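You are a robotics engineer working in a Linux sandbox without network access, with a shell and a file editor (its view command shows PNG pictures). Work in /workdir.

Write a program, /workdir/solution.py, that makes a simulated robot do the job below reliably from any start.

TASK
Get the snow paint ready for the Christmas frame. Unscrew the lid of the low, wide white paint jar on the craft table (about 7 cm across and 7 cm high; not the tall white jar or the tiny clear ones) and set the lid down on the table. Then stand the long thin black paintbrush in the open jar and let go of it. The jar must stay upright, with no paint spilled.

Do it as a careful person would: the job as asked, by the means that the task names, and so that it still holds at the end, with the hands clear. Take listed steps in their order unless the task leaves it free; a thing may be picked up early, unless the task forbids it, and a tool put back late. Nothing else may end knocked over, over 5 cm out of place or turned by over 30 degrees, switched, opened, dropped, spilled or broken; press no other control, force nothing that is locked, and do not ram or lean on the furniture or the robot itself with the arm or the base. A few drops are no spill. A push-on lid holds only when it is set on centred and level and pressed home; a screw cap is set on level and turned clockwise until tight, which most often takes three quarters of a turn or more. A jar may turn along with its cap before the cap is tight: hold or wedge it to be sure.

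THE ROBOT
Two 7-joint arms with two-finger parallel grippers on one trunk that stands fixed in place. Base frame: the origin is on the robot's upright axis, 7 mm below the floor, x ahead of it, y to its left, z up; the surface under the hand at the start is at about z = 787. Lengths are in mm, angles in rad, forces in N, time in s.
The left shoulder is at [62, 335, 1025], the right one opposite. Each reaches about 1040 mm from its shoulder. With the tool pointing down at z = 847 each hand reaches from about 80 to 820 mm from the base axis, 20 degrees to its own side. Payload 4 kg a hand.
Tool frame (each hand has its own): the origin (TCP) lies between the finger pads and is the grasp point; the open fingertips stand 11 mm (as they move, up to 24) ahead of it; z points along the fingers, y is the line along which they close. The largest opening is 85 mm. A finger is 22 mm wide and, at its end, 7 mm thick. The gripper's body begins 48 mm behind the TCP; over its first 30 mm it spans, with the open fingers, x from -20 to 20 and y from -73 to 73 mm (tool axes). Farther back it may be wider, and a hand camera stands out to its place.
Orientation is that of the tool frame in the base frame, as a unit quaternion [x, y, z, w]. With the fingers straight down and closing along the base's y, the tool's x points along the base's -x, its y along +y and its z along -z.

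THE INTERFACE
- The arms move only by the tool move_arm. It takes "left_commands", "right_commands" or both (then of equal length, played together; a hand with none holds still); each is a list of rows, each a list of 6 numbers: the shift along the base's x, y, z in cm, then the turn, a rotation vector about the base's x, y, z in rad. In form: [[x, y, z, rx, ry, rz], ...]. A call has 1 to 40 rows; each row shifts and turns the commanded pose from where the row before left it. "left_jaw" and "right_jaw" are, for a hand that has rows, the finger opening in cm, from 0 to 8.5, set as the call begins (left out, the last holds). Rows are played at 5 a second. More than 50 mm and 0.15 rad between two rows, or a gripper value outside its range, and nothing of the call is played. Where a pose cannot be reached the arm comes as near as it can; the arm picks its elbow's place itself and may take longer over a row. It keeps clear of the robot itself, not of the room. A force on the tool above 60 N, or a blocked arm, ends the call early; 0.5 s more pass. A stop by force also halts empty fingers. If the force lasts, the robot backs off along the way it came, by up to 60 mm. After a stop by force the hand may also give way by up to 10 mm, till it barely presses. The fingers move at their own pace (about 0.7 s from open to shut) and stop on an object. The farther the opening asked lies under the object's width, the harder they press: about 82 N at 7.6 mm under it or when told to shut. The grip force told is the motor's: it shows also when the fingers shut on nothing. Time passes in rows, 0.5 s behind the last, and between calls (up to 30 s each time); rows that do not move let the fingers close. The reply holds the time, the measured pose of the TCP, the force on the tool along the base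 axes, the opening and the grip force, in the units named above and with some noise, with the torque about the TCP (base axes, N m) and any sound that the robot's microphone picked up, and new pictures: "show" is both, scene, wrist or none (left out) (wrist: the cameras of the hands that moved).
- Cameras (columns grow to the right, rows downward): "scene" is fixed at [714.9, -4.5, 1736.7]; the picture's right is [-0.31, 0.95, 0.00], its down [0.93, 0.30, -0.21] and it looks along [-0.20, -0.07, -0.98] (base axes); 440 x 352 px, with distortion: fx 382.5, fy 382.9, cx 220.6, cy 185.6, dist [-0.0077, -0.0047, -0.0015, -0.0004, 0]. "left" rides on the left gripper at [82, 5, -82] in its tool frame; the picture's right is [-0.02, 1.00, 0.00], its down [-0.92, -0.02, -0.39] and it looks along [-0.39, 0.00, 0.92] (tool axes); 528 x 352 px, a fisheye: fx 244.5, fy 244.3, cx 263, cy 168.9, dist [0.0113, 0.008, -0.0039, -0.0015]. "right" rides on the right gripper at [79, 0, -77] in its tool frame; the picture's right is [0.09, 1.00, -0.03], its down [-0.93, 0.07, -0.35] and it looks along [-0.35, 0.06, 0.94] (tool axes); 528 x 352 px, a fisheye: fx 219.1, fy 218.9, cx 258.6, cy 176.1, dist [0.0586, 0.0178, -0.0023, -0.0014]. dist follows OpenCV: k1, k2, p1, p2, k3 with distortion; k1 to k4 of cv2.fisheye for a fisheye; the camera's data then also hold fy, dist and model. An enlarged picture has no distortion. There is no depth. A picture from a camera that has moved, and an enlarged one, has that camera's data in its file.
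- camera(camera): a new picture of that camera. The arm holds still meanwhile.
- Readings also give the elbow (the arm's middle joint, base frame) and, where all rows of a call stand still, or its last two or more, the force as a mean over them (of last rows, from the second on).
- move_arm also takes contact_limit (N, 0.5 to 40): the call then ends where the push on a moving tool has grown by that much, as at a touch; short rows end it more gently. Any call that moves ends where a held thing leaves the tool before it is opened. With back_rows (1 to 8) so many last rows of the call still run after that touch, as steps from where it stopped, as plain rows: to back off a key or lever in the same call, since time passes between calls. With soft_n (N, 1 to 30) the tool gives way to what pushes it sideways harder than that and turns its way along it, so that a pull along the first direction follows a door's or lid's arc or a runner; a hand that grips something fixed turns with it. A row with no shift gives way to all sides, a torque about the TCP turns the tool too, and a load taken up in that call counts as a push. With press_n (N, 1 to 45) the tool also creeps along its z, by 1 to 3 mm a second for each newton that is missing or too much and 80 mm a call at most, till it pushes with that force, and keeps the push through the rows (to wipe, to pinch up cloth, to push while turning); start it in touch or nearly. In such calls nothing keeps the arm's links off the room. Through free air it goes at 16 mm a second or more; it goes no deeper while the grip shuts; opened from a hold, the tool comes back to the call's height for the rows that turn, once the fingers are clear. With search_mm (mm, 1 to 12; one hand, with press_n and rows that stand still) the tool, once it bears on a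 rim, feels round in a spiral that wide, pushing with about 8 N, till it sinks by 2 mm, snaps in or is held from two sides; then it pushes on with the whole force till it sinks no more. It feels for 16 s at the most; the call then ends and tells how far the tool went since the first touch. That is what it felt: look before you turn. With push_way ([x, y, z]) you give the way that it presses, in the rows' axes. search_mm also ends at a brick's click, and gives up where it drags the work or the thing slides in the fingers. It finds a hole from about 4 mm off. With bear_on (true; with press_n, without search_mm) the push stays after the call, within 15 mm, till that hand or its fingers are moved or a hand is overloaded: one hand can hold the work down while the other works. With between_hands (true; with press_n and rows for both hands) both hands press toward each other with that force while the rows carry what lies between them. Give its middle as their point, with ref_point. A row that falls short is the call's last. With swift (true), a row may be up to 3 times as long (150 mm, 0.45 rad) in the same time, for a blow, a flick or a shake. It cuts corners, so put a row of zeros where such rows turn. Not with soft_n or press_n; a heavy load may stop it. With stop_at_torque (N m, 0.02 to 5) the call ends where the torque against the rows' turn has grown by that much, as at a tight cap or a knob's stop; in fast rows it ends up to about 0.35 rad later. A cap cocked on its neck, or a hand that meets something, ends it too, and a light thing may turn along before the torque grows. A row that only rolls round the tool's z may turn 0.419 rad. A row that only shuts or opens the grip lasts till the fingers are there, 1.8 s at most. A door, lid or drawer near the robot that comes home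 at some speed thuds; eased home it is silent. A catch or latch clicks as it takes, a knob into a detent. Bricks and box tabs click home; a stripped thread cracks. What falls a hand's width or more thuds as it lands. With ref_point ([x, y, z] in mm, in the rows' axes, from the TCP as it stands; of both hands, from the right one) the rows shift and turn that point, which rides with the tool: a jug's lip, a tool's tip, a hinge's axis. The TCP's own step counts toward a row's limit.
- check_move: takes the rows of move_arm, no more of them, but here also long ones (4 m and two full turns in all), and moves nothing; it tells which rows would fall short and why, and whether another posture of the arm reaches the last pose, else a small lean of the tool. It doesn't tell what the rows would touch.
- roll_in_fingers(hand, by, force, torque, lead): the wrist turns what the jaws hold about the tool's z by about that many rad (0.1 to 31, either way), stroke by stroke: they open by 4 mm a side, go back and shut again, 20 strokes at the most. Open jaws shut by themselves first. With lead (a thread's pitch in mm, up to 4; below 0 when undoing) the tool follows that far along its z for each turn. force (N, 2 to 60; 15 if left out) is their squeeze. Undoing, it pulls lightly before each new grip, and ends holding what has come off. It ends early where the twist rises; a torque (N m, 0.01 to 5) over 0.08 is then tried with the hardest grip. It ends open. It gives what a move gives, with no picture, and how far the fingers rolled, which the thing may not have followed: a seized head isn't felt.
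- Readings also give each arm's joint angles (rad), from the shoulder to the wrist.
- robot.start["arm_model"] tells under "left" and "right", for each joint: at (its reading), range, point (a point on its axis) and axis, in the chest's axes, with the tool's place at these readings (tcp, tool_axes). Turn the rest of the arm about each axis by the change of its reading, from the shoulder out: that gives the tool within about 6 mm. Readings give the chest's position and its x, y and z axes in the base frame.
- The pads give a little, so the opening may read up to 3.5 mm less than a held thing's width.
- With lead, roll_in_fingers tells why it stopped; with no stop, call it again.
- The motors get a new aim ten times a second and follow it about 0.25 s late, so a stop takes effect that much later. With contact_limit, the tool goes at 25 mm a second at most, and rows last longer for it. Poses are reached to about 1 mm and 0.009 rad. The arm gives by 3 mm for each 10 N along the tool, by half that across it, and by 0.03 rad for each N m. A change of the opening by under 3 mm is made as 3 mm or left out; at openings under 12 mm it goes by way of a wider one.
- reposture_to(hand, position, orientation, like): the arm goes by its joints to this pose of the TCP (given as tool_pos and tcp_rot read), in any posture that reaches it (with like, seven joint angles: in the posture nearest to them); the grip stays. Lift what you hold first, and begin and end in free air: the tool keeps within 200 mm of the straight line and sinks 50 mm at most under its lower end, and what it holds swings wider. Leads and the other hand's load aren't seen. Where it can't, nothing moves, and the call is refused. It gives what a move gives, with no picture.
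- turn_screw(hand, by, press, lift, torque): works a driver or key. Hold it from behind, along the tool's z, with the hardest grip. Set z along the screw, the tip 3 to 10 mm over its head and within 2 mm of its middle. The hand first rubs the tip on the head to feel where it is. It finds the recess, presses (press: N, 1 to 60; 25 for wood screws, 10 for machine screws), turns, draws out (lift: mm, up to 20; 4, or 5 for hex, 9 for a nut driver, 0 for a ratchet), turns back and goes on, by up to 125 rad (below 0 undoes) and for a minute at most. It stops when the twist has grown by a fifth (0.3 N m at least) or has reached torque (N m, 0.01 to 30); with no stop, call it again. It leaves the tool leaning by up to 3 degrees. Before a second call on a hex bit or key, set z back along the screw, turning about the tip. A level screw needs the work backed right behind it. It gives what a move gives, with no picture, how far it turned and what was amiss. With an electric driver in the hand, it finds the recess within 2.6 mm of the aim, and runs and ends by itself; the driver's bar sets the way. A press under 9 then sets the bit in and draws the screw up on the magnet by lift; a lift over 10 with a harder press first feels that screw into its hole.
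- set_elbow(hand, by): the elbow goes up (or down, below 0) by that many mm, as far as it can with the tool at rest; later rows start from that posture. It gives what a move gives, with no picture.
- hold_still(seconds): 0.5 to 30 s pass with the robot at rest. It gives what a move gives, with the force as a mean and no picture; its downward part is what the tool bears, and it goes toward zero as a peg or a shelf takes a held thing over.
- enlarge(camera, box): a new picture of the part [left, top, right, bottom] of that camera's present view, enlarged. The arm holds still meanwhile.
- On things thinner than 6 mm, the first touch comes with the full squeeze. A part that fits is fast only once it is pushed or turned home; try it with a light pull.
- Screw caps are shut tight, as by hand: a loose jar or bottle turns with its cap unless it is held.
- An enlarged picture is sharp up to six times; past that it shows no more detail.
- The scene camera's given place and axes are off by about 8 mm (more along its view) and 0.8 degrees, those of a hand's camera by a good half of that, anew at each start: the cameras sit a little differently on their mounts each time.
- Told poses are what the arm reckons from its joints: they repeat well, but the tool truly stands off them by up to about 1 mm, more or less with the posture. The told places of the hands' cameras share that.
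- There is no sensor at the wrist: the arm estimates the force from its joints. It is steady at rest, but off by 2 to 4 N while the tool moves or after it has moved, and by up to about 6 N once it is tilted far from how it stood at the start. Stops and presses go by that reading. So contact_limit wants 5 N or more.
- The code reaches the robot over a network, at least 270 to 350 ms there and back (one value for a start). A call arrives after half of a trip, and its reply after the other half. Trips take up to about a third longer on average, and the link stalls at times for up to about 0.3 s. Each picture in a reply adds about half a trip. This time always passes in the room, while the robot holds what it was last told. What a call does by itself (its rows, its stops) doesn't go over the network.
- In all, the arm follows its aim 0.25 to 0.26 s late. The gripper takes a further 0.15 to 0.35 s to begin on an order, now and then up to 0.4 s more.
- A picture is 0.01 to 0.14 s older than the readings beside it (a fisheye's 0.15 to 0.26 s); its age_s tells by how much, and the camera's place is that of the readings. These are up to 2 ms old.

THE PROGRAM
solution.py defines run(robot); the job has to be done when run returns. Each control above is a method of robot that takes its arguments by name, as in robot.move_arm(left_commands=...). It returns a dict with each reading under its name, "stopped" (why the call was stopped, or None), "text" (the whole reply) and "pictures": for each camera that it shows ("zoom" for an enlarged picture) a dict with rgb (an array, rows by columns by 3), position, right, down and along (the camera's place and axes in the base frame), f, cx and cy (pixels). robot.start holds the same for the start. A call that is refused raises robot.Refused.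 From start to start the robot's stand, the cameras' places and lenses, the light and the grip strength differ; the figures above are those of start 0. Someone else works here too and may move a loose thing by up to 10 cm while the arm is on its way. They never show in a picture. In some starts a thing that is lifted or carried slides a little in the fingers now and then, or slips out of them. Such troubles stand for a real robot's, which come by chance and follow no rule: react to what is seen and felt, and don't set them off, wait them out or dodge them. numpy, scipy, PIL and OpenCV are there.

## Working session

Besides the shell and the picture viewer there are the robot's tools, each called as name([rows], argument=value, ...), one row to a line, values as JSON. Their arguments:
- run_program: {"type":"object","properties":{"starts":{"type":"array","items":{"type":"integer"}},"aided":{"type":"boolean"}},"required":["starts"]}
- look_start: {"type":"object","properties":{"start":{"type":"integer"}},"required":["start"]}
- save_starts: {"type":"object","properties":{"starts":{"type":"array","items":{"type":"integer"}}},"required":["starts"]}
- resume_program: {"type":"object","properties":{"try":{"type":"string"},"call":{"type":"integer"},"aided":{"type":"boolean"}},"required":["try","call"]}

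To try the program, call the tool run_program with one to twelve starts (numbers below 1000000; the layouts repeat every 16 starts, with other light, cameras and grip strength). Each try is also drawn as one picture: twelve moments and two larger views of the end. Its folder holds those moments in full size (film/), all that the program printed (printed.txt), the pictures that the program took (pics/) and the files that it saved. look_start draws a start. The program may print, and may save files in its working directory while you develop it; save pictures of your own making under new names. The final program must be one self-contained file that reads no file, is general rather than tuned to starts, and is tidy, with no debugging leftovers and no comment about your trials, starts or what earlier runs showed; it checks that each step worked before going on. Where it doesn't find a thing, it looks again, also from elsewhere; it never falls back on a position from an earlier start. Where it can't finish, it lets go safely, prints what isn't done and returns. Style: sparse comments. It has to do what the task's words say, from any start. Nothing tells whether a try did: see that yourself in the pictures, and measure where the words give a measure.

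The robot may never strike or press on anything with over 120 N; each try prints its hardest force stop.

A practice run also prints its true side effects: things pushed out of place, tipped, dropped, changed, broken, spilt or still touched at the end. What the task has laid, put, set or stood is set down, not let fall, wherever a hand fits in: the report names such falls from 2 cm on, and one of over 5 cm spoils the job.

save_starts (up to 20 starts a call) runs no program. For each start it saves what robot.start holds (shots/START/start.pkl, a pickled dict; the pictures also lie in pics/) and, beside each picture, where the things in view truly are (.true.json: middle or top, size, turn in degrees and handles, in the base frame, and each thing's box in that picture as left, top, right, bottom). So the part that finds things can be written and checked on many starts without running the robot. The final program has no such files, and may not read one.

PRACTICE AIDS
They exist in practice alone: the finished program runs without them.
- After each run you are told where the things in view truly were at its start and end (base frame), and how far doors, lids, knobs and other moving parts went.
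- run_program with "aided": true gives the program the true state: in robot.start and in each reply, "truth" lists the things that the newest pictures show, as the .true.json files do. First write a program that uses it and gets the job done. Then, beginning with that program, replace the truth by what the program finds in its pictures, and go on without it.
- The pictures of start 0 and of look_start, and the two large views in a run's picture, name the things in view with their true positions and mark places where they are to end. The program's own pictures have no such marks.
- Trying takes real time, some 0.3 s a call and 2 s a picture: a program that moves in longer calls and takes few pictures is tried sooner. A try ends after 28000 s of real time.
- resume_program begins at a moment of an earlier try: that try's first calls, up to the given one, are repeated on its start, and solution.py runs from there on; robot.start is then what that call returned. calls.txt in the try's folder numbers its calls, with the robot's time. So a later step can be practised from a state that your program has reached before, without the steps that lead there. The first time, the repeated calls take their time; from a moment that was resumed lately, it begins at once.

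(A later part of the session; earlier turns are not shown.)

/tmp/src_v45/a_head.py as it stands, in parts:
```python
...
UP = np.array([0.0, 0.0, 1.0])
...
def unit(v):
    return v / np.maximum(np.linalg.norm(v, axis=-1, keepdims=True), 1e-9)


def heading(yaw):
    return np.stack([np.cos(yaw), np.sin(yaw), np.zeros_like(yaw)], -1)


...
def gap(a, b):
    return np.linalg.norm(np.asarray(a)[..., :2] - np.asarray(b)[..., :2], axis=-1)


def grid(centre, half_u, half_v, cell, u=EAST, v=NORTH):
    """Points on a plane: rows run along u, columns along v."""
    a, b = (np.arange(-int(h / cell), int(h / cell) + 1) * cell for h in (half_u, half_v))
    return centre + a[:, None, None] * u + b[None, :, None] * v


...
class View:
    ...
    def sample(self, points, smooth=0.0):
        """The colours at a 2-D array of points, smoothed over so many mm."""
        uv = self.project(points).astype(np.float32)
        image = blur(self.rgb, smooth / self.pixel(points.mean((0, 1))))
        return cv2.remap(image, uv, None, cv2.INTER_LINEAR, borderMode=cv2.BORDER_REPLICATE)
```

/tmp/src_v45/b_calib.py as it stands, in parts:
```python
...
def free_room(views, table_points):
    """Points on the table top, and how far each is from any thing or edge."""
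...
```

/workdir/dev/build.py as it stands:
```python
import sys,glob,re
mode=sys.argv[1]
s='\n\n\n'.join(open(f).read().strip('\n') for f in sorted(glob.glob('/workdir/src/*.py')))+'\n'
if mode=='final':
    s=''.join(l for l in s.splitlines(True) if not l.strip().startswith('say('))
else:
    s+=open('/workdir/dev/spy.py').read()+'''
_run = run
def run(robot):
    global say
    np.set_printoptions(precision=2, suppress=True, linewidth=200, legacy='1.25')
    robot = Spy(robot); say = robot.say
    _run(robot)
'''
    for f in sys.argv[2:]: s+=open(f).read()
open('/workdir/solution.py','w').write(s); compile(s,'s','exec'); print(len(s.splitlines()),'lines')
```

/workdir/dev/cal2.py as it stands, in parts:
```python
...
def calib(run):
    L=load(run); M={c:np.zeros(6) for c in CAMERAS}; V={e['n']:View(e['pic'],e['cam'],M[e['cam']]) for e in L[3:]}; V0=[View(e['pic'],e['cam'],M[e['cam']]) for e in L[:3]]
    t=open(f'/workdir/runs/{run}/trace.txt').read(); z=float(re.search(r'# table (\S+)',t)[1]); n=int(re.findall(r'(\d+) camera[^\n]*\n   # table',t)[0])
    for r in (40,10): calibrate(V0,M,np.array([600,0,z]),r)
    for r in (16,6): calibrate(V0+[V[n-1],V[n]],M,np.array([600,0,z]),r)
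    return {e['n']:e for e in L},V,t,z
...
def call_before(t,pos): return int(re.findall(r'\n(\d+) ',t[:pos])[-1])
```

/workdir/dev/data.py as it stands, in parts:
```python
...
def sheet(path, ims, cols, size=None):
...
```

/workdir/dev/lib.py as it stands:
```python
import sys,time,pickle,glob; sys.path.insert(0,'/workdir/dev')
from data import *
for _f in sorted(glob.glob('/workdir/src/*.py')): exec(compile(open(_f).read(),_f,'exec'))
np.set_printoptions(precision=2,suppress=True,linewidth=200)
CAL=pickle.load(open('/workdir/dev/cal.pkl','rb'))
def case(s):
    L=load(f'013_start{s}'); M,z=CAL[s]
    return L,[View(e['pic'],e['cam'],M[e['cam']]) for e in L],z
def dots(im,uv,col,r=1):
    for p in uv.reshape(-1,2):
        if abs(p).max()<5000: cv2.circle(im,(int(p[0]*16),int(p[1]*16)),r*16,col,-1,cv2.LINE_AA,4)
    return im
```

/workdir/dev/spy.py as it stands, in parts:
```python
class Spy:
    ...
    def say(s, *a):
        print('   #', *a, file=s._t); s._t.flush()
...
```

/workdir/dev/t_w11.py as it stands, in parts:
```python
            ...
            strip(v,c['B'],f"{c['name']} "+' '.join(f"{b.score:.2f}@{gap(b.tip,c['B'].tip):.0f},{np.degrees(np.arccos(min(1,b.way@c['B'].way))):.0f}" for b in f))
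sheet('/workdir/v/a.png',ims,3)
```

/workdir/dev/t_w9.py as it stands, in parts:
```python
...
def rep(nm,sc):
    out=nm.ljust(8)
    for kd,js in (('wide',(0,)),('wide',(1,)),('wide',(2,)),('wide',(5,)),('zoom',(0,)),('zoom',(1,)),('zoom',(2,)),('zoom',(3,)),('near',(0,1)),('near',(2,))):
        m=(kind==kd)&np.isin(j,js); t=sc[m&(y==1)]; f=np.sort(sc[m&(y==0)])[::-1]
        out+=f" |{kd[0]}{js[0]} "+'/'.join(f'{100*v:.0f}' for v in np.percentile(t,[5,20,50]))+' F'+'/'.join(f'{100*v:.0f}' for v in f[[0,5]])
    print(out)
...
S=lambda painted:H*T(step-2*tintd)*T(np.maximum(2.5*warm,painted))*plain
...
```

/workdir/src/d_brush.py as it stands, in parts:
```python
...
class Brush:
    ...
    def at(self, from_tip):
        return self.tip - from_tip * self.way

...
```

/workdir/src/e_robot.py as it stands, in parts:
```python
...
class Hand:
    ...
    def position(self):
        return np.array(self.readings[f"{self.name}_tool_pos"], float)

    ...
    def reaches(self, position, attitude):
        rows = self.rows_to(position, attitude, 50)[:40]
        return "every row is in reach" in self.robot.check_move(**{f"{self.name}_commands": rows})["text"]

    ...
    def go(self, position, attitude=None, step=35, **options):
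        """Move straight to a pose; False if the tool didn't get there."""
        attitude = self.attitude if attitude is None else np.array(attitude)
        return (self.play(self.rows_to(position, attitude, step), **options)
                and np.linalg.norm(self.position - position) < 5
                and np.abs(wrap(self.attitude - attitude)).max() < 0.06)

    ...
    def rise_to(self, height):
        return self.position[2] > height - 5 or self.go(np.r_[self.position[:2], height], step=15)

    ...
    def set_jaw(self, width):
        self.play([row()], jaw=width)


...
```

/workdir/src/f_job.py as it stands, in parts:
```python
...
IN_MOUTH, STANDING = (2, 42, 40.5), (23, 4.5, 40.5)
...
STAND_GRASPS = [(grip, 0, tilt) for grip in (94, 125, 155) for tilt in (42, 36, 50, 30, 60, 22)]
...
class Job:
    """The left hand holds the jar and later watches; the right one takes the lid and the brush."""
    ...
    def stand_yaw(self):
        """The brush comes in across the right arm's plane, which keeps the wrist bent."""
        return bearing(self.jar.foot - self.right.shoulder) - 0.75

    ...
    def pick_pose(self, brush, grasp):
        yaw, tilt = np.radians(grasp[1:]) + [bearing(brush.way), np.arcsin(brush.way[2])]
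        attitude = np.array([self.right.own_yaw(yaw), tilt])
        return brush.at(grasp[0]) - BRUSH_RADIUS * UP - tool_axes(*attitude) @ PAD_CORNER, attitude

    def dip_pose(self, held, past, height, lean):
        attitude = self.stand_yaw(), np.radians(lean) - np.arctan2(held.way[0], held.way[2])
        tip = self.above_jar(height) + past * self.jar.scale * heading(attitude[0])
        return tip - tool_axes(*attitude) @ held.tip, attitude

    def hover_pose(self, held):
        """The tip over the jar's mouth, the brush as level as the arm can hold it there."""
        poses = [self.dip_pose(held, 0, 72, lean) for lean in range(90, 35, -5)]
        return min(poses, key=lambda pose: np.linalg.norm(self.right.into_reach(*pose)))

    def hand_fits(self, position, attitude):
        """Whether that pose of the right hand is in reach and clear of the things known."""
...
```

```bash
cd /workdir && cat > dev/wetdrop.py <<'E'

# development only: the brush is wetted, then lost; the program has to find it by itself
_dip = Job.dip_brush
def _dip2(self, held):
    hand = self.right
    if not hasattr(self, 'rng'): self.rng = np.random.default_rng(int(self.eyes.overview[0].focal[0] * 1000)); self.lost = 0
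    if not _dip(self, held): return False
    if self.lost >= 3: return True
    self.lost += 1; rng = self.rng
    hand.go(*self.dip_pose(held, *IN_MOUTH), 10); hand.go(*self.hover_pose(held), 10)
    pts, room = free_room(self.eyes.overview, self.eyes.table_points)
    if self.lost == 1:
        a, b = self.hover_pose(held), self.dip_pose(held, *IN_MOUTH); f = rng.uniform(0, .6)
        hand.go(a[0] * (1 - f) + f * b[0], np.array(a[1]) * (1 - f) + f * np.array(b[1]), 10)
    else:
        for _ in range(3000):
            way = heading(self.stand_yaw() + rng.uniform(-1.2, 1.6))
            b = Brush(self.jar.foot + rng.uniform(48, 130) * heading(rng.uniform(0, 6.3)) + 3 * UP, way)
            line = [b.at(d) for d in range(0, 181, 10)]
            if min(gap(line, self.jar.foot).min(), gap(line, self.lid.foot).min()) < 46: continue
            if any(gap(pts, p).min() > 4 and gap(p, self.jar.foot) > 80 for p in line): continue
            pose = self.pick_pose(b, STAND_GRASPS[0])
            if self.hand_fits(*pose) and room[gap(pts, pose[0]).argmin()] > 30 and hand.reaches(pose[0] + 60 * UP, pose[1]): break
        hand.rise_to(self.eyes.table + 100); hand.go(np.r_[pose[0][:2], hand.position[2]], pose[1])
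        hand.go(pose[0] + rng.uniform(12, 35) * UP, pose[1] - [0, 0.12], 15)
    say('LOST', self.lost)
    hand.set_jaw(30); hand.rise_to(hand.position[2] + 20); hand.set_jaw(0)
    return False
Job.dip_brush = _dip2
E
python3 dev/build.py dev dev/wetdrop.py; cat dev/tr.sh dev/sum.sh
```

```text
1081 lines
#!/bin/bash
grep -E "${2:-#|STOP|REFUSED}" /workdir/runs/$1/trace.txt | sed -E 's/array//g; s/np.float(64|32)//g; s/([0-9]\.[0-9]{2})[0-9]+/\1/g; s/ +/ /g; s/Round\(foot=|Brush\(tip=|[()]//g; s/the force on the tool changed by as much as was asked.*/touch/' | cut -c1-250
#!/bin/bash
for r in "$@"; do echo -n "$(basename $r): "; /workdir/dev/tr.sh $(basename $r) '# (pull|parted|part|lean|stands|still|grasp|put down|pick lid|PHANTOM|jar|search)|FORCED|left the tool' | sed -E 's/.*# (stands|still|pick lid|jar|search).*score=([0-9.]+).*/\1 \2/; s/.*FORCED.*/FORCED/; s/.*left the tool.*/LOST/; s/.*put down.* (True|False)/put \1/; s/ # //; s/^part 39, 180/F/; s/^part 39, 75/front/; s/^part 100, 180/rear/; s/^pull //' | tr '\n' ';'; echo; done
```

run_program(starts=[412348,2,7,11,20,29], aided=true)

```text
start 412348: the program ran to its end; ended at 535 s after 325 calls; force stops 0; side effects: none; picture: runs/050_start412348/film.png
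truly, at the start (base frame, mm): snow paint jar middle [613.0, -146.0, 800.0], turned -111.0 degrees; fine paintbrush middle [803.0, 17.0, 775.0], turned 18.0 degrees; snow paint jar lid middle [613.0, -146.0, 830.0], turned -111.0 degrees; clear wrapper middle [741.0, 43.0, 777.0], its own corners [[707.0, 50.0, 772.0], [713.0, 25.0, 772.0], [774.0, 43.0, 772.0], [771.0, 58.0, 772.0]], 72% lying open; soft dusting brush middle [665.0, -386.0, 777.0], turned -89.0 degrees; small sorting dish middle [722.0, -167.0, 784.0], turned -67.0 degrees
truly, at the end (base frame, mm): snow paint jar middle [617.0, -150.0, 800.0], turned -105.0 degrees; fine paintbrush middle [587.0, -138.0, 843.0], turned -25.0 degrees; fox card middle [718.0, 381.0, 773.0], turned -7.0 degrees; clear wrapper middle [741.0, 43.0, 777.0], its own corners [[707.0, 50.0, 772.0], [713.0, 25.0, 772.0], [774.0, 43.0, 772.0], [771.0, 58.0, 772.0]], 72% lying open; snow paint jar lid middle [503.0, -185.0, 780.0], turned -67.0 degrees; frosted paper sprig middle [785.0, 369.0, 772.0], turned 41.0 degrees; paper deer cutout middle [807.0, 349.0, 773.0], turned 19.0 degrees; Christmas frame middle [873.0, 183.0, 786.0], turned -91.0 degrees; paper hat cutout middle [764.0, 449.0, 773.0], turned 97.0 degrees; paper leaf middle [839.0, 365.0, 773.0], turned -134.0 degrees; paper leaf middle [836.0, 391.0, 773.0], turned -40.0 degrees; paper baubles cutout middle [813.0, 424.0, 773.0], turned -135.0 degrees; paper leaf sprig middle [868.0, 354.0, 772.0], turned -73.0 degrees; plywood sledge shape middle [800.0, 460.0, 774.0], turned 65.0 degrees; paper poinsettia middle [803.0, 463.0, 772.0], turned 58.0 degrees; soft dusting brush middle [665.0, -386.0, 777.0], turned -89.0 degrees
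Done: the lid lies on the table and the brush stands in the jar.

start 2: the program ran to its end; ended at 221 s after 115 calls; force stops 0; side effects: none; picture: runs/050_start2/film.png
truly, at the start (base frame, mm): snow paint jar middle [545.0, -193.0, 803.0], turned -97.0 degrees; fine paintbrush middle [755.0, -8.0, 778.0], turned 17.0 degrees; snow paint jar lid middle [545.0, -193.0, 833.0], turned -97.0 degrees; soft dusting brush middle [543.0, -357.0, 780.0], turned -73.0 degrees; flat paintbrush middle [630.0, -348.0, 779.0], turned -88.0 degrees; clear wrapper middle [693.0, 19.0, 780.0], its own corners [[660.0, 27.0, 775.0], [665.0, 2.0, 775.0], [726.0, 19.0, 775.0], [723.0, 34.0, 775.0]], 72% lying open; small sorting dish middle [754.0, -293.0, 787.0], turned -36.0 degrees; sponge middle [729.0, -427.0, 791.0]; fox card middle [681.0, 330.0, 775.0], turned 117.0 degrees
truly, at the end (base frame, mm): snow paint jar middle [544.0, -192.0, 803.0], turned -93.0 degrees; fine paintbrush middle [457.0, -150.0, 808.0], turned -26.0 degrees; fox card middle [681.0, 330.0, 775.0], turned 117.0 degrees; snow paint jar lid middle [430.0, -226.0, 783.0], turned -55.0 degrees; clear wrapper middle [693.0, 19.0, 780.0], its own corners [[660.0, 27.0, 775.0], [665.0, 2.0, 775.0], [726.0, 19.0, 775.0], [723.0, 34.0, 775.0]], 72% lying open; soft dusting brush middle [543.0, -357.0, 780.0], turned -73.0 degrees; frosted paper sprig middle [742.0, 345.0, 775.0], turned 40.0 degrees; paper deer cutout middle [763.0, 325.0, 776.0], turned 18.0 degrees; flat paintbrush middle [630.0, -348.0, 779.0], turned -88.0 degrees; Christmas frame middle [828.0, 157.0, 789.0], turned -92.0 degrees; paste spatula middle [774.0, -67.0, 782.0], turned -152.0 degrees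; sponge middle [729.0, -427.0, 791.0]; small sorting dish middle [754.0, -293.0, 787.0], turned -36.0 degrees
Not done: stand the brush in the jar (the brush lies out of reach).

start 7: the program ran to its end; ended at 525 s after 297 calls; force stops 0; side effects: none; picture: runs/050_start7/film.png
truly, at the start (base frame, mm): snow paint jar middle [574.0, -53.0, 815.0], turned -81.0 degrees; fine paintbrush middle [762.0, 177.0, 790.0], turned 25.0 degrees; snow paint jar lid middle [574.0, -53.0, 845.0], turned -81.0 degrees; soft dusting brush middle [644.0, -252.0, 792.0], turned -89.0 degrees; flat paintbrush middle [675.0, -146.0, 792.0], turned -74.0 degrees; clear wrapper middle [698.0, 196.0, 792.0], its own corners [[664.0, 199.0, 787.0], [672.0, 175.0, 787.0], [730.0, 200.0, 787.0], [726.0, 215.0, 788.0]], 72% lying open; paste spatula middle [790.0, 122.0, 794.0], turned -144.0 degrees; small sorting dish middle [762.0, -24.0, 800.0], turned -129.0 degrees
truly, at the end (base frame, mm): snow paint jar middle [573.0, -53.0, 815.0], turned -82.0 degrees; fine paintbrush middle [762.0, 177.0, 790.0], turned 25.0 degrees; clear wrapper middle [698.0, 196.0, 792.0], its own corners [[664.0, 199.0, 787.0], [672.0, 175.0, 787.0], [730.0, 200.0, 787.0], [726.0, 215.0, 788.0]], 72% lying open; Christmas frame middle [812.0, 351.0, 801.0], turned -84.0 degrees; paper deer cutout middle [725.0, 508.0, 788.0], turned 26.0 degrees; fox card middle [673.0, 548.0, 788.0], turned -35.0 degrees; frosted paper sprig middle [702.0, 525.0, 787.0], turned 48.0 degrees; snow paint jar lid middle [476.0, -117.0, 795.0], turned -46.0 degrees; paste spatula middle [790.0, 122.0, 794.0], turned -144.0 degrees; paper leaf middle [755.0, 527.0, 788.0], turned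 -127.0 degrees; soft dusting brush middle [644.0, -252.0, 792.0], turned -89.0 degrees; paper hat cutout middle [670.0, 601.0, 788.0], turned 104.0 degrees; paper baubles cutout middle [722.0, 583.0, 788.0], turned -128.0 degrees; plywood sledge shape middle [705.0, 617.0, 790.0], turned 72.0 degrees; paper poinsettia middle [708.0, 620.0, 787.0], turned 65.0 degrees; flat paintbrush middle [675.0, -146.0, 792.0], turned -74.0 degrees
Not done: stand the brush in the jar (the brush doesn't stay in the fingers or in the jar).

start 11: the program ran to its end; ended at 535 s after 329 calls; force stops 0; side effects: none; picture: runs/050_start11/film.png
truly, at the start (base frame, mm): snow paint jar middle [585.0, -64.0, 809.0], turned -90.0 degrees; fine paintbrush middle [752.0, 160.0, 784.0], turned 26.0 degrees; snow paint jar lid middle [585.0, -64.0, 839.0], turned -90.0 degrees; soft dusting brush middle [611.0, -225.0, 786.0], turned -55.0 degrees; flat paintbrush middle [665.0, -216.0, 785.0], turned -58.0 degrees; clear wrapper middle [688.0, 178.0, 786.0], its own corners [[654.0, 181.0, 781.0], [662.0, 157.0, 781.0], [720.0, 183.0, 781.0], [715.0, 197.0, 781.0]], 72% lying open
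truly, at the end (base frame, mm): snow paint jar middle [584.0, -64.0, 809.0], turned -90.0 degrees; fine paintbrush middle [552.0, -57.0, 852.0], turned -13.0 degrees; clear wrapper middle [688.0, 178.0, 786.0], its own corners [[654.0, 181.0, 781.0], [662.0, 157.0, 781.0], [720.0, 183.0, 781.0], [715.0, 197.0, 781.0]], 72% lying open; fox card middle [633.0, 476.0, 782.0], turned -69.0 degrees; Christmas frame middle [800.0, 335.0, 795.0], turned -83.0 degrees; paper deer cutout middle [712.0, 491.0, 782.0], turned 26.0 degrees; frosted paper sprig middle [688.0, 508.0, 781.0], turned 48.0 degrees; paper leaf middle [741.0, 510.0, 782.0], turned -126.0 degrees; snow paint jar lid middle [480.0, -120.0, 789.0], turned -50.0 degrees; paste spatula middle [780.0, 105.0, 788.0], turned -144.0 degrees; soft dusting brush middle [611.0, -225.0, 786.0], turned -55.0 degrees; paper leaf middle [736.0, 536.0, 782.0], turned -32.0 degrees; paper leaf sprig middle [772.0, 504.0, 781.0], turned -65.0 degrees; paper hat cutout middle [656.0, 583.0, 782.0], turned 104.0 degrees; paper baubles cutout middle [708.0, 565.0, 782.0], turned -128.0 degrees; snow flake jar lid middle [790.0, 518.0, 787.0], turned -145.0 degrees
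Done: the lid lies on the table and the brush stands in the jar.

start 20: the program ran to its end; ended at 400 s after 253 calls; force stops 0; side effects: none; picture: runs/050_start20/film.png
truly, at the start (base frame, mm): snow paint jar middle [613.0, -130.0, 817.0], turned -94.0 degrees; fine paintbrush middle [803.0, 41.0, 792.0], turned 22.0 degrees; snow paint jar lid middle [613.0, -130.0, 847.0], turned -94.0 degrees; soft dusting brush middle [622.0, -334.0, 794.0], turned -51.0 degrees; flat paintbrush middle [667.0, -277.0, 793.0], turned -54.0 degrees; clear wrapper middle [740.0, 63.0, 794.0], its own corners [[706.0, 68.0, 789.0], [713.0, 43.0, 789.0], [773.0, 66.0, 789.0], [769.0, 80.0, 789.0]], 72% lying open
truly, at the end (base frame, mm): snow paint jar middle [611.0, -131.0, 817.0], turned -95.0 degrees; fine paintbrush middle [580.0, -120.0, 860.0], turned -23.0 degrees; fox card middle [718.0, 353.0, 789.0], turned -100.0 degrees; clear wrapper middle [740.0, 63.0, 794.0], its own corners [[706.0, 68.0, 789.0], [713.0, 43.0, 789.0], [773.0, 66.0, 789.0], [769.0, 80.0, 789.0]], 72% lying open; frosted paper sprig middle [761.0, 392.0, 789.0], turned 45.0 degrees; paper deer cutout middle [784.0, 373.0, 790.0], turned 23.0 degrees; snow paint jar lid middle [502.0, -173.0, 797.0], turned -53.0 degrees; Christmas frame middle [862.0, 212.0, 803.0], turned -87.0 degrees; paper hat cutout middle [734.0, 470.0, 790.0], turned 101.0 degrees; paper leaf middle [811.0, 418.0, 789.0], turned -36.0 degrees; soft dusting brush middle [622.0, -334.0, 794.0], turned -51.0 degrees; paper baubles cutout middle [785.0, 448.0, 790.0], turned -131.0 degrees; paper leaf sprig middle [845.0, 383.0, 789.0], turned -69.0 degrees; plywood sledge shape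 middle [769.0, 484.0, 791.0], turned 69.0 degrees; paper poinsettia middle [773.0, 486.0, 789.0], turned 62.0 degrees; paper snowball cutout middle [803.0, 460.0, 789.0], turned 11.0 degrees
Done: the lid lies on the table and the brush stands in the jar.

start 29: the program ran to its end; ended at 412 s after 257 calls; force stops 0; side effects: none; picture: runs/050_start29/film.png
truly, at the start (base frame, mm): snow paint jar middle [562.0, -90.0, 814.0], turned -87.0 degrees; fine paintbrush middle [764.0, 95.0, 789.0], turned 21.0 degrees; snow paint jar lid middle [562.0, -90.0, 844.0], turned -87.0 degrees; clear wrapper middle [701.0, 118.0, 791.0], its own corners [[667.0, 123.0, 786.0], [674.0, 99.0, 786.0], [734.0, 120.0, 786.0], [730.0, 135.0, 787.0]], 72% lying open; soft dusting brush middle [605.0, -251.0, 791.0], turned -104.0 degrees; paste spatula middle [787.0, 37.0, 793.0], turned -148.0 degrees; fox card middle [673.0, 379.0, 787.0], turned -90.0 degrees
truly, at the end (base frame, mm): snow paint jar middle [559.0, -89.0, 814.0], turned -90.0 degrees; fine paintbrush middle [526.0, -80.0, 858.0], turned -18.0 degrees; fox card middle [673.0, 379.0, 787.0], turned -90.0 degrees; clear wrapper middle [701.0, 118.0, 791.0], its own corners [[667.0, 123.0, 786.0], [674.0, 99.0, 786.0], [734.0, 120.0, 786.0], [730.0, 135.0, 787.0]], 72% lying open; frosted paper sprig middle [728.0, 447.0, 786.0], turned 44.0 degrees; paper deer cutout middle [751.0, 427.0, 787.0], turned 22.0 degrees; snow paint jar lid middle [458.0, -146.0, 794.0], turned -45.0 degrees; soft dusting brush middle [605.0, -251.0, 791.0], turned -104.0 degrees; Christmas frame middle [826.0, 265.0, 800.0], turned -88.0 degrees; paper leaf sprig middle [812.0, 436.0,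 786.0], turned -70.0 degrees; paste spatula middle [787.0, 37.0, 793.0], turned -148.0 degrees; snow flake jar lid middle [831.0, 448.0, 792.0], turned -150.0 degrees; flat paintbrush middle [686.0, -209.0, 791.0], turned -81.0 degrees; sponge middle [729.0, -373.0, 802.0]; word tag middle [879.0, 408.0, 786.0], turned 179.0 degrees; paper leaf sprig middle [883.0, 428.0, 788.0], turned -161.0 degrees
Done: the lid lies on the table and the brush stands in the jar.
```

```bash
cd /workdir; dev/tr.sh 050_start7 '# (brush|part|over|grasp|slope|LOST)' | head -24; echo; dev/tr.sh 050_start2 '# (brush|part|over|grasp|slope|LOST)|TRUTH fine|check_move' | tail -22; dev/sum.sh runs/050_start{412348,11,20,29}
```

```text
 # parted 0.48 0.25
 # part 39, 180 0.48 2
 # brush scene [841.45, 215.28, 790.34], way=[0.9 , 0.43, 0. ], score=0.28 [843.06, 214.24, 790.34], way=[0.91, 0.42, 0. ], score=0.48
 # grasp 94, 0, 42 None
 # part 39, 180 0.14 110
 # over brush [787.06, 119.66, 790.34], way=[0.86, 0.51, 0. ], score=0.14
 # part 39, 180 0.48 2
 # brush scene [841.45, 215.28, 790.34], way=[0.9 , 0.43, 0. ], score=0.27 [843.06, 214.24, 790.34], way=[0.91, 0.42, 0. ], score=0.48
 # grasp 94, 0, 42 None
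 # part 39, 180 0.11 111
 # over brush [786.49, 119.19, 790.34], way=[0.86, 0.5 , 0. ], score=0.11
 # part 39, 180 0.48 2
 # brush scene [841.45, 215.28, 790.34], way=[0.9 , 0.43, 0. ], score=0.27 [843.02, 214.32, 790.34], way=[0.91, 0.43, 0. ], score=0.47
 # grasp 94, 0, 42 None
 # part 39, 180 0.14 111
 # over brush [785.63, 118.77, 790.34], way=[0.86, 0.51, 0. ], score=0.13
 # part 39, 180 0.48 2
 # brush scene [841.45, 215.28, 790.34], way=[0.9 , 0.43, 0. ], score=0.27 [843.02, 214.32, 790.34], way=[0.91, 0.43, 0. ], score=0.47
 # grasp 94, 0, 42 None
 # part 39, 180 0.12 110
 # over brush [786.95, 119.52, 790.34], way=[0.86, 0.51, 0. ], score=0.11
 # part 39, 180 0.48 2
 # brush scene [841.45, 215.28, 790.34], way=[0.9 , 0.43, 0. ], score=0.27 [843.02, 214.32, 790.34], way=[0.91, 0.43, 0. ], score=0.47
 # grasp 94, 0, 42 None

 # part 39, 180 0.02 144
 # part 39, 75 0.41 1
 # over brush [840.28, 18.96, 777.72], way=[0.96, 0.29, 0. ], score=0.41
 # part 39, 180 0.21 1
 # over brush [839.98, 19.94, 777.72], way=[0.95, 0.3 , 0. ], score=0.21
 # part 39, 180 0.08 2
 TRUTH fine paintbrush [753.0, -9.0, 848.0] 17.0 11 [844.0, 852.0]
 TRUTH fine paintbrush [463.0, -152.0, 847.0] -27.0 10 [843.0, 852.0]
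 # part 39, 180 0.29 1
 TRUTH fine paintbrush [495.0, -168.0, 886.0] -26.0 51 [814.0, 957.0]
 TRUTH fine paintbrush [514.0, -178.0, 849.0] -27.0 51 [777.0, 920.0]
 TRUTH fine paintbrush [493.0, -167.0, 885.0] -26.0 50 [814.0, 956.0]
 TRUTH fine paintbrush [464.0, -153.0, 847.0] -26.0 10 [843.0, 851.0]
 # LOST 1
 TRUTH fine paintbrush [457.0, -150.0, 808.0] -26.0 21 [773.0, 843.0]
 # brush scene [417.5 , 183.59, 777.72], way=[ 0.03, -1. , 0. ], score=0.10 False
 # part 39, 180 0.07 1
 # brush scene [ 612.72, -164.71, 777.72], way=[-0.33, 0.94, 0. ], score=0.08 [ 612.82, -163.61, 777.72], way=[-0.34, 0.94, 0. ], score=0.06
 # part 39, 180 0.05 7
 # brush scene [686.15, 295.94, 777.72], way=[-0.03, -1. , -0. ], score=0.05 [691.6 , 299.55, 777.72], way=[ 0.13, -0.99, 0. ], score=0.04
 # part 39, 180 0.18 2
 # brush left [736.51, 46.27, 777.72], way=[ 0.18, -0.98, 0. ], score=0.13 [734.69, 46.46, 777.72], way=[ 0.15, -0.99, 0. ], score=0.18
050_start412348: search 0.87;jar 0.92;jar 0.92;jar 0.89;0.19;-0.10;-0.5;-0.5;6.89;parted 0.46 0.28;put True;F 0.54 2;grasp 94, 0, 42 None;F 0.21 103;jar 0.86;lean [85.94 68.18] 0.33 0.05;stands 0.12;F 0.54 2;grasp 94, 0, 42 None;F 0.25 0;F 0.2 1;F 0.1 1;jar 0.80;F 0.33 3;still 0.84;jar 0.84;lean [96.26 69.04] 0.30 0.05;stands 0.12;F 0.33 2;F 0.2 56;grasp 125, 0, 42 None;F 0.15 21;F 0.28 4;F 0.16 4;jar 0.76;F 0.23 18;still 0.81;jar 0.89;lean [87.66 68.18] 0.33 0.05;stands 0.12;F 0.51 2;F 0.49 4;grasp 94, 0, 42 None;F 0.42 5;F 0.24 67;jar 0.89;lean [87.66 68.18] 0.35 0.05;stands 0.13;F 0.36 2;grasp 94, 0, 42 None;F 0.03 7;F 0.01 87;front 0.22 4;F 0.02 51;front 0.16 1;jar 0.79;F 0.19 4;still 0.85;LOST;jar 0.86;lean [92.82 69.04] 0.31 0.05;stands 0.12;F 0.28 2;F 0.37 55;grasp 94, 0, 42 None;F 0.05 22;front 0.06 22;rear 0.11 28;jar 0.79;lean [87.66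 68.18] 0.35 0.05;stands 0.13;F 0.28 2;F 0.37 54;grasp 94, 0, 42 None;F 0.1 22;F 0.19 3;F 0.08 2;jar 0.80;F 0.31 17;still 0.79;jar 0.86;lean [158.14 40.68] 1.06 0.51;stands 0.74;
050_start11: search 0.97;jar 0.99;jar 0.99;jar 0.96;0.29;0.19;0.39;0.10;7.40;parted 0.47 0.28;put True;F 0.47 1;grasp 94, 0, 42 None;F 0.19 104;jar 0.89;lean [84.22 67.32] 0.29 0.05;stands 0.12;F 0.47 3;grasp 94, 0, 42 None;F 0.21 104;jar 0.88;lean [84.22 67.32] 0.30 0.05;stands 0.12;F 0.47 3;grasp 94, 0, 42 None;F 0.3 2;F 0.16 1;F 0.09 4;jar 0.87;F 0.31 4;still 0.82;jar 0.94;lean [75.63 58.73] 0.37 0.05;stands 0.13;F 0.51 2;F 0.21 2;grasp 125, 0, 42 None;F 0.2 1;F 0.13 1;F 0.06 2;LOST;jar 0.90;lean [84.22 67.32] 0.32 0.05;stands 0.12;F 0.58 3;F 0.35 1;grasp 94, 0, 60 None;F 0.34 3;F 0.25 1;F 0.08 2;jar 0.87;F 0.32 2;still 0.88;jar 0.91;lean [73.91 58.73] 0.29 0.05;stands 0.12;F 0.36 2;F 0.43 1;grasp 94, 0, 42 None;F 0.48 2;F 0.34 1;F 0.08 1;jar 0.87;F 0.25 3;still 0.87;jar 0.88;lean [84.22 67.32] 0.40 0.05;stands 0.14;F 0.61 2;grasp 94, 0, 42 None;F 0.19 2;F 0.21 0;F 0.04 3;jar 0.85;F 0.28 4;still 0.84;jar 0.90;lean [165.01 41.54] 0.98 0.54;stands 0.73;
050_start20: search 0.93;jar 0.96;jar 0.98;jar 0.97;-0.19;0.40;0.0;0.30;7.20;parted 0.50 0.31;put True;F 0.59 1;grasp 94, 0, 42 None;F 0.37 2;F 0.26 1;F 0.18 1;jar 0.78;F 0.31 3;still 0.85;jar 0.86;lean [101.41 69.04] 0.27 0.05;stands 0.11;F 0.53 1;grasp 94, 0, 42 None;F 0.58 2;F 0.45 0;F 0.19 1;jar 0.78;F 0.19 1;still 0.85;jar 0.83;lean [85.94 69.04] 0.36 0.05;stands 0.13;F 0.56 1;grasp 94, 0, 42 None;F 0.36 3;F 0.28 1;F 0.03 1;jar 0.79;F 0.18 1;still 0.85;jar 0.85;lean [85.94 68.18] 0.32 0.05;stands 0.12;F 0.55 2;grasp 94, 0, 42 None;F 0.39 2;F 0.33 1;F 0.07 1;jar 0.79;F 0.17 2;still 0.84;jar 0.86;lean [159.86 41.54] 1.11 0.57;stands 0.79;
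050_start29: search 0.96;jar 0.96;jar 0.96;jar 0.96;-0.29;0.59;0.09;0.20;6.40;parted 0.50 0.27;put True;F 0.55 1;grasp 94, 0, 42 None;F 0.36 1;F 0.22 1;F 0.08 2;jar 0.73;F 0.33 1;still 0.78;jar 0.82;lean [103.13 68.18] 0.24 0.05;stands 0.11;F 0.54 3;grasp 94, 0, 42 None;F 0.63 1;F 0.54 1;F 0.11 1;jar 0.75;F 0.17 1;still 0.77;jar 0.76;lean [85.94 68.18] 0.42 0.05;stands 0.14;F 0.45 2;F 0.57 1;grasp 94, 0, 42 None;F 0.61 2;F 0.54 1;F 0.25 1;jar 0.76;F 0.29 2;still 0.76;jar 0.84;lean [85.94 68.18] 0.41 0.05;stands 0.14;F 0.47 2;F 0.43 2;grasp 94, 0, 42 None;F 0.54 1;F 0.45 1;F 0.15 1;jar 0.79;F 0.19 1;still 0.82;jar 0.85;lean [163.29 42.4 ] 1.15 0.44;stands 0.71;
```

View /workdir/runs/050_start2/film.png

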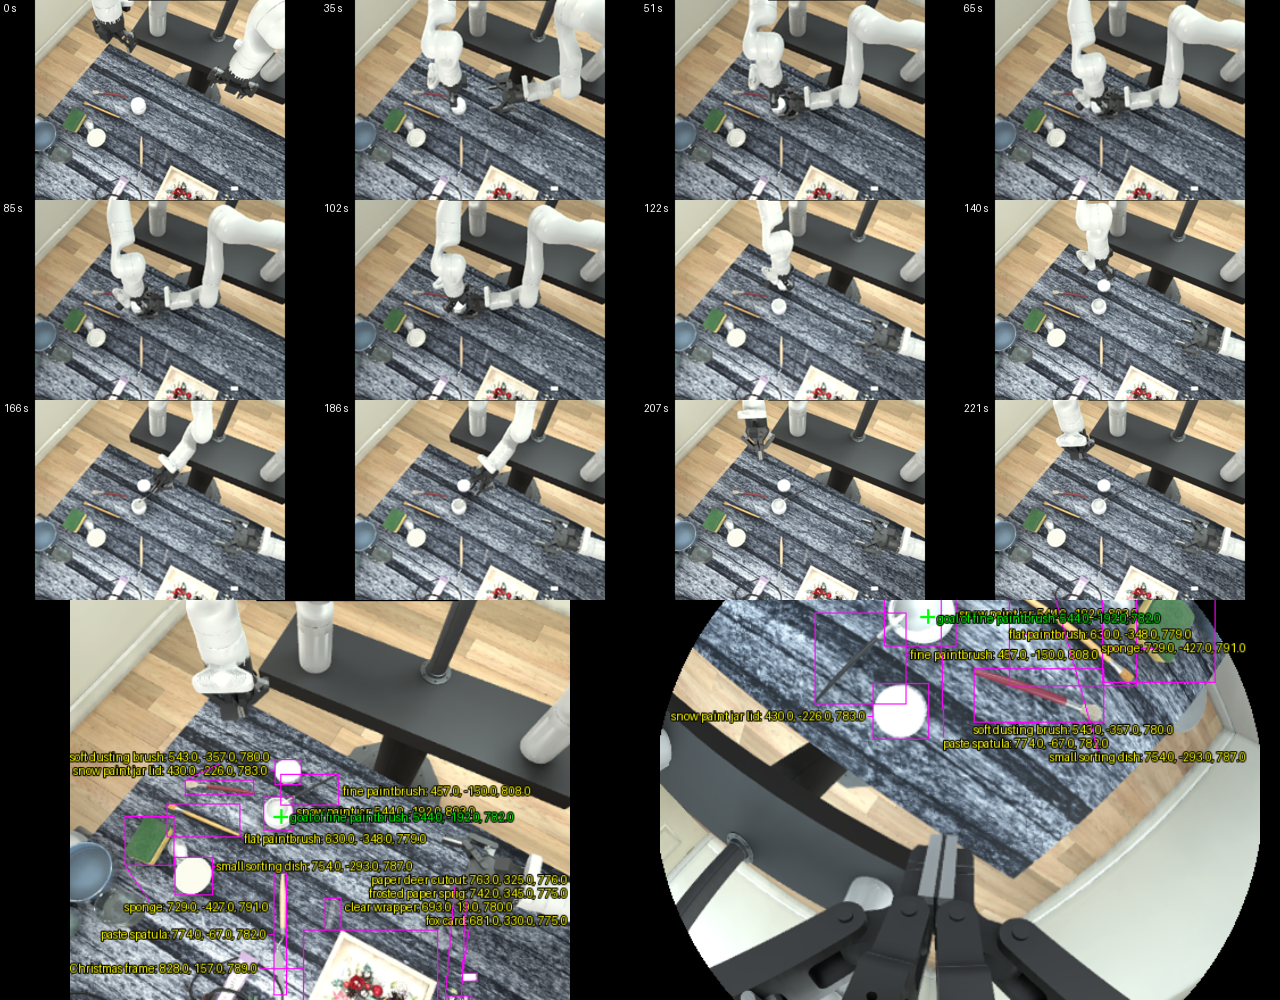

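```bash
cd /workdir/dev; cat cal2.py | head -40; cat > t_w13.py <<'E'
from wfeat import *
ims=[]
def strip(v,b,txt):
    im=v.sample(grid(b.at(80),40,130,0.6,np.cross(UP,b.way),b.way)); im=(255*(im/255)**.8).astype(np.uint8).copy(); cv2.putText(im,txt,(2,12),0,.4,(255,255,0)); cv2.circle(im,(350,66),2,(255,0,0)); ims.append(im)
for run in ('050_start7','050_start11','050_start412348','050_start2'):
    L,V,t,z=calib(run); k=0
    for m in re.finditer(r'# part \(39, 180\) ([\d.]+) (\d+)\n   # (over brush|brush left Brush\(.*\)) Brush\(tip=array\((\[[^]]*\])\), way=array\((\[[^]]*\])',t):
        if float(m[1])>.06 and (int(m[2])>20 or 'left' in m[3]) and k<4:
            k+=1; n=call_before(t,m.start()); b=Brush(np.array(eval(m[4])),unit(np.array(eval(m[5]))))
            strip(V[n],b,f'{run[9:]} {n} {m[1]} {m[2]}'); F=at(V[n],b,.5)
            print(run[9:],n,' '.join(f'{k}={F[k]:.2f}' for k in 'dark ratio step tintd warm p7 p9 pbey sb fdev hdev sharp hs htint'.split()))
sheet('/workdir/v/a.png',ims,3)
E
python3 t_w13.py
```

```text
from lib import *
import re,lib
def calib(run):
    L=load(run); M={c:np.zeros(6) for c in CAMERAS}; V={e['n']:View(e['pic'],e['cam'],M[e['cam']]) for e in L[3:]}; V0=[View(e['pic'],e['cam'],M[e['cam']]) for e in L[:3]]
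    t=open(f'/workdir/runs/{run}/trace.txt').read(); z=float(re.search(r'# table (\S+)',t)[1]); n=int(re.findall(r'(\d+) camera[^\n]*\n   # table',t)[0])
    for r in (40,10): calibrate(V0,M,np.array([600,0,z]),r)
    for r in (16,6): calibrate(V0+[V[n-1],V[n]],M,np.array([600,0,z]),r)
    return {e['n']:e for e in L},V,t,z
def last_jar(t,upto):
    m=re.findall(r'# jar Round\(foot=array\((\[[^]]*\])\), scale=([\d.]+)',t[:upto])[-1]
    return Round(np.array(eval(m[0])),float(m[1]))
def call_before(t,pos): return int(re.findall(r'\n(\d+) ',t[:pos])[-1])
7 67 dark=-0.04 ratio=0.52 step=1.20 tintd=0.30 warm=-0.06 p7=0.38 p9=0.81 pbey=0.76 sb=0.61 fdev=0.02 hdev=0.03 sharp=0.74 hs=-0.01 htint=0.00
7 87 dark=-0.05 ratio=0.50 step=1.21 tintd=0.31 warm=-0.06 p7=0.38 p9=0.82 pbey=0.78 sb=0.67 fdev=0.02 hdev=0.03 sharp=0.76 hs=0.00 htint=0.01
7 107 dark=-0.03 ratio=0.46 step=1.34 tintd=0.32 warm=-0.07 p7=0.37 p9=0.78 pbey=0.75 sb=0.58 fdev=0.02 hdev=0.03 sharp=1.31 hs=0.00 htint=0.00
7 127 dark=-0.03 ratio=0.46 step=1.22 tintd=0.31 warm=-0.06 p7=0.36 p9=0.78 pbey=0.78 sb=0.60 fdev=0.02 hdev=0.03 sharp=0.73 hs=-0.02 htint=0.00
11 67 dark=-0.00 ratio=0.53 step=1.22 tintd=0.29 warm=-0.17 p7=0.45 p9=0.81 pbey=0.72 sb=0.41 fdev=0.02 hdev=0.02 sharp=1.15 hs=0.01 htint=0.17
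11 87 dark=0.00 ratio=0.53 step=1.21 tintd=0.29 warm=-0.17 p7=0.44 p9=0.81 pbey=0.72 sb=0.40 fdev=0.02 hdev=0.01 sharp=1.20 hs=0.01 htint=0.17
412348 67 dark=0.02 ratio=0.75 step=1.19 tintd=0.31 warm=-0.17 p7=0.37 p9=0.61 pbey=0.55 sb=0.31 fdev=0.02 hdev=0.02 sharp=1.17 hs=-0.01 htint=0.17
412348 138 dark=0.00 ratio=1.23 step=0.56 tintd=0.02 warm=-0.02 p7=-0.10 p9=-0.12 pbey=-0.21 sb=-0.29 fdev=0.37 hdev=0.02 sharp=0.05 hs=0.43 htint=0.01
412348 194 dark=0.15 ratio=0.55 step=0.94 tintd=0.06 warm=-0.01 p7=0.48 p9=0.48 pbey=0.79 sb=0.43 fdev=0.02 hdev=0.01 sharp=0.80 hs=0.20 htint=0.01
412348 293 dark=0.01 ratio=1.13 step=0.69 tintd=0.03 warm=-0.03 p7=-0.13 p9=-0.16 pbey=-0.24 sb=-0.19 fdev=0.22 hdev=0.01 sharp=0.17 hs=0.26 htint=0.00
2 114 dark=-0.10 ratio=0.96 step=0.46 tintd=0.00 warm=-0.06 p7=0.34 p9=0.63 pbey=0.63 sb=-0.04 fdev=0.04 hdev=0.00 sharp=0.22 hs=0.05 htint=0.01
```

View /workdir/v/a.png

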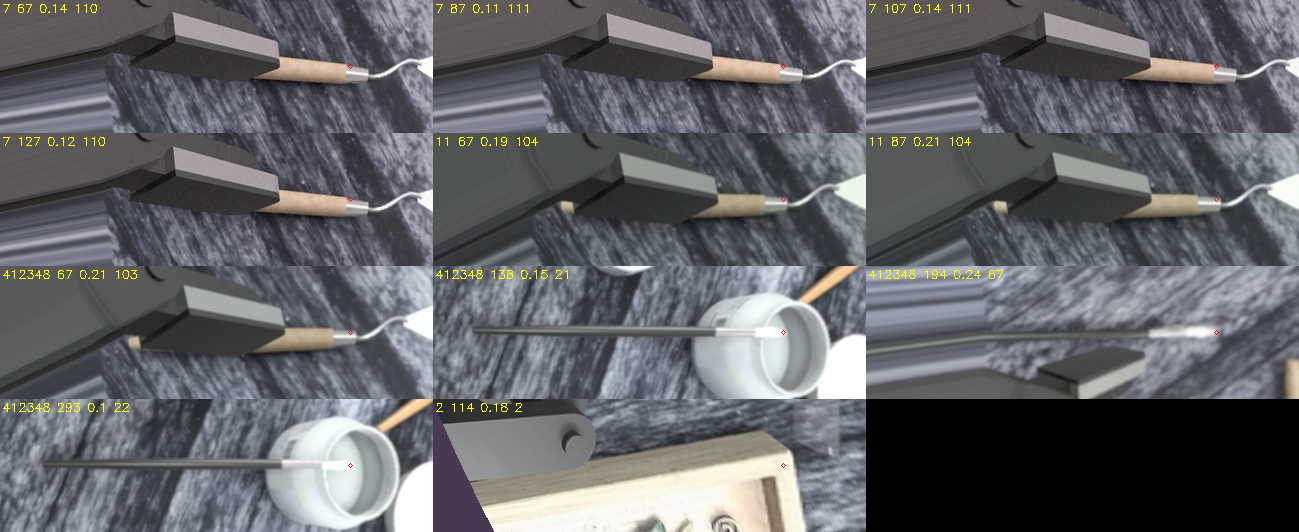

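```bash
cd /workdir/dev; cat >> t_w9.py <<'E'
print('---')
m=(y==1)&(sc>.13); print('tintd',np.percentile(tintd[m],[50,80,95,100]),'sb',np.percentile(sb[m],[0,5,20,50]))
rep('wetpl',S(2*P*E))
rep('tint',S(2*P*np.exp(-((fdev+hdev)/.12)**2-(tintd/.2)**2)))
rep('tint2',S(2*P*np.exp(-((fdev+hdev+tintd)/.2)**2)))
rep('tint3',S(2*P*np.exp(-((fdev+hdev+tintd/2)/.14)**2)))
rep('tint4',S(2*P*E*(tintd<.2)))
E
python3 t_w9.py | sed -n '/---/,$p'
```

```text
---
tintd [0.03965394 0.06744709 0.10871721 0.16092901] sb [-0.61768293 -0.17554004  0.10278006  0.38697839]
wetpl    |w0 4/15/26 F8/6 |w1 2/7/17 F24/10 |w2 1/6/20 F14/8 |w5 0/0/1 F23/15 |z0 30/39/45 F6/2 |z1 1/21/37 F4/2 |z2 5/10/28 F5/2 |z3 0/0/1 F28/14 |n0 3/10/26 F5/4 |n2 0/0/1 F4/2
tint     |w0 3/14/23 F7/5 |w1 2/6/15 F20/7 |w2 1/6/17 F14/7 |w5 0/0/1 F23/15 |z0 28/38/44 F6/2 |z1 1/21/37 F3/2 |z2 5/9/27 F5/2 |z3 0/0/1 F28/14 |n0 3/10/25 F5/4 |n2 0/0/1 F4/2
tint2    |w0 4/14/23 F7/5 |w1 2/6/16 F20/6 |w2 1/8/18 F15/7 |w5 0/0/1 F41/17 |z0 30/38/44 F6/4 |z1 2/26/37 F6/3 |z2 5/14/30 F6/5 |z3 0/0/3 F29/19 |n0 3/12/28 F6/5 |n2 0/0/2 F5/4
tint3    |w0 3/13/23 F6/5 |w1 2/5/15 F18/6 |w2 1/6/16 F14/6 |w5 0/0/1 F30/16 |z0 27/37/44 F6/3 |z1 1/22/36 F4/3 |z2 4/10/27 F5/2 |z3 0/0/1 F29/15 |n0 3/10/26 F5/4 |n2 0/0/1 F4/2
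tint4    |w0 4/15/26 F8/6 |w1 2/7/17 F21/9 |w2 1/6/20 F14/8 |w5 0/0/1 F23/15 |z0 30/39/45 F6/2 |z1 1/21/37 F4/2 |z2 5/10/28 F5/2 |z3 0/0/1 F28/14 |n0 3/10/26 F5/4 |n2 0/0/1 F4/2
```

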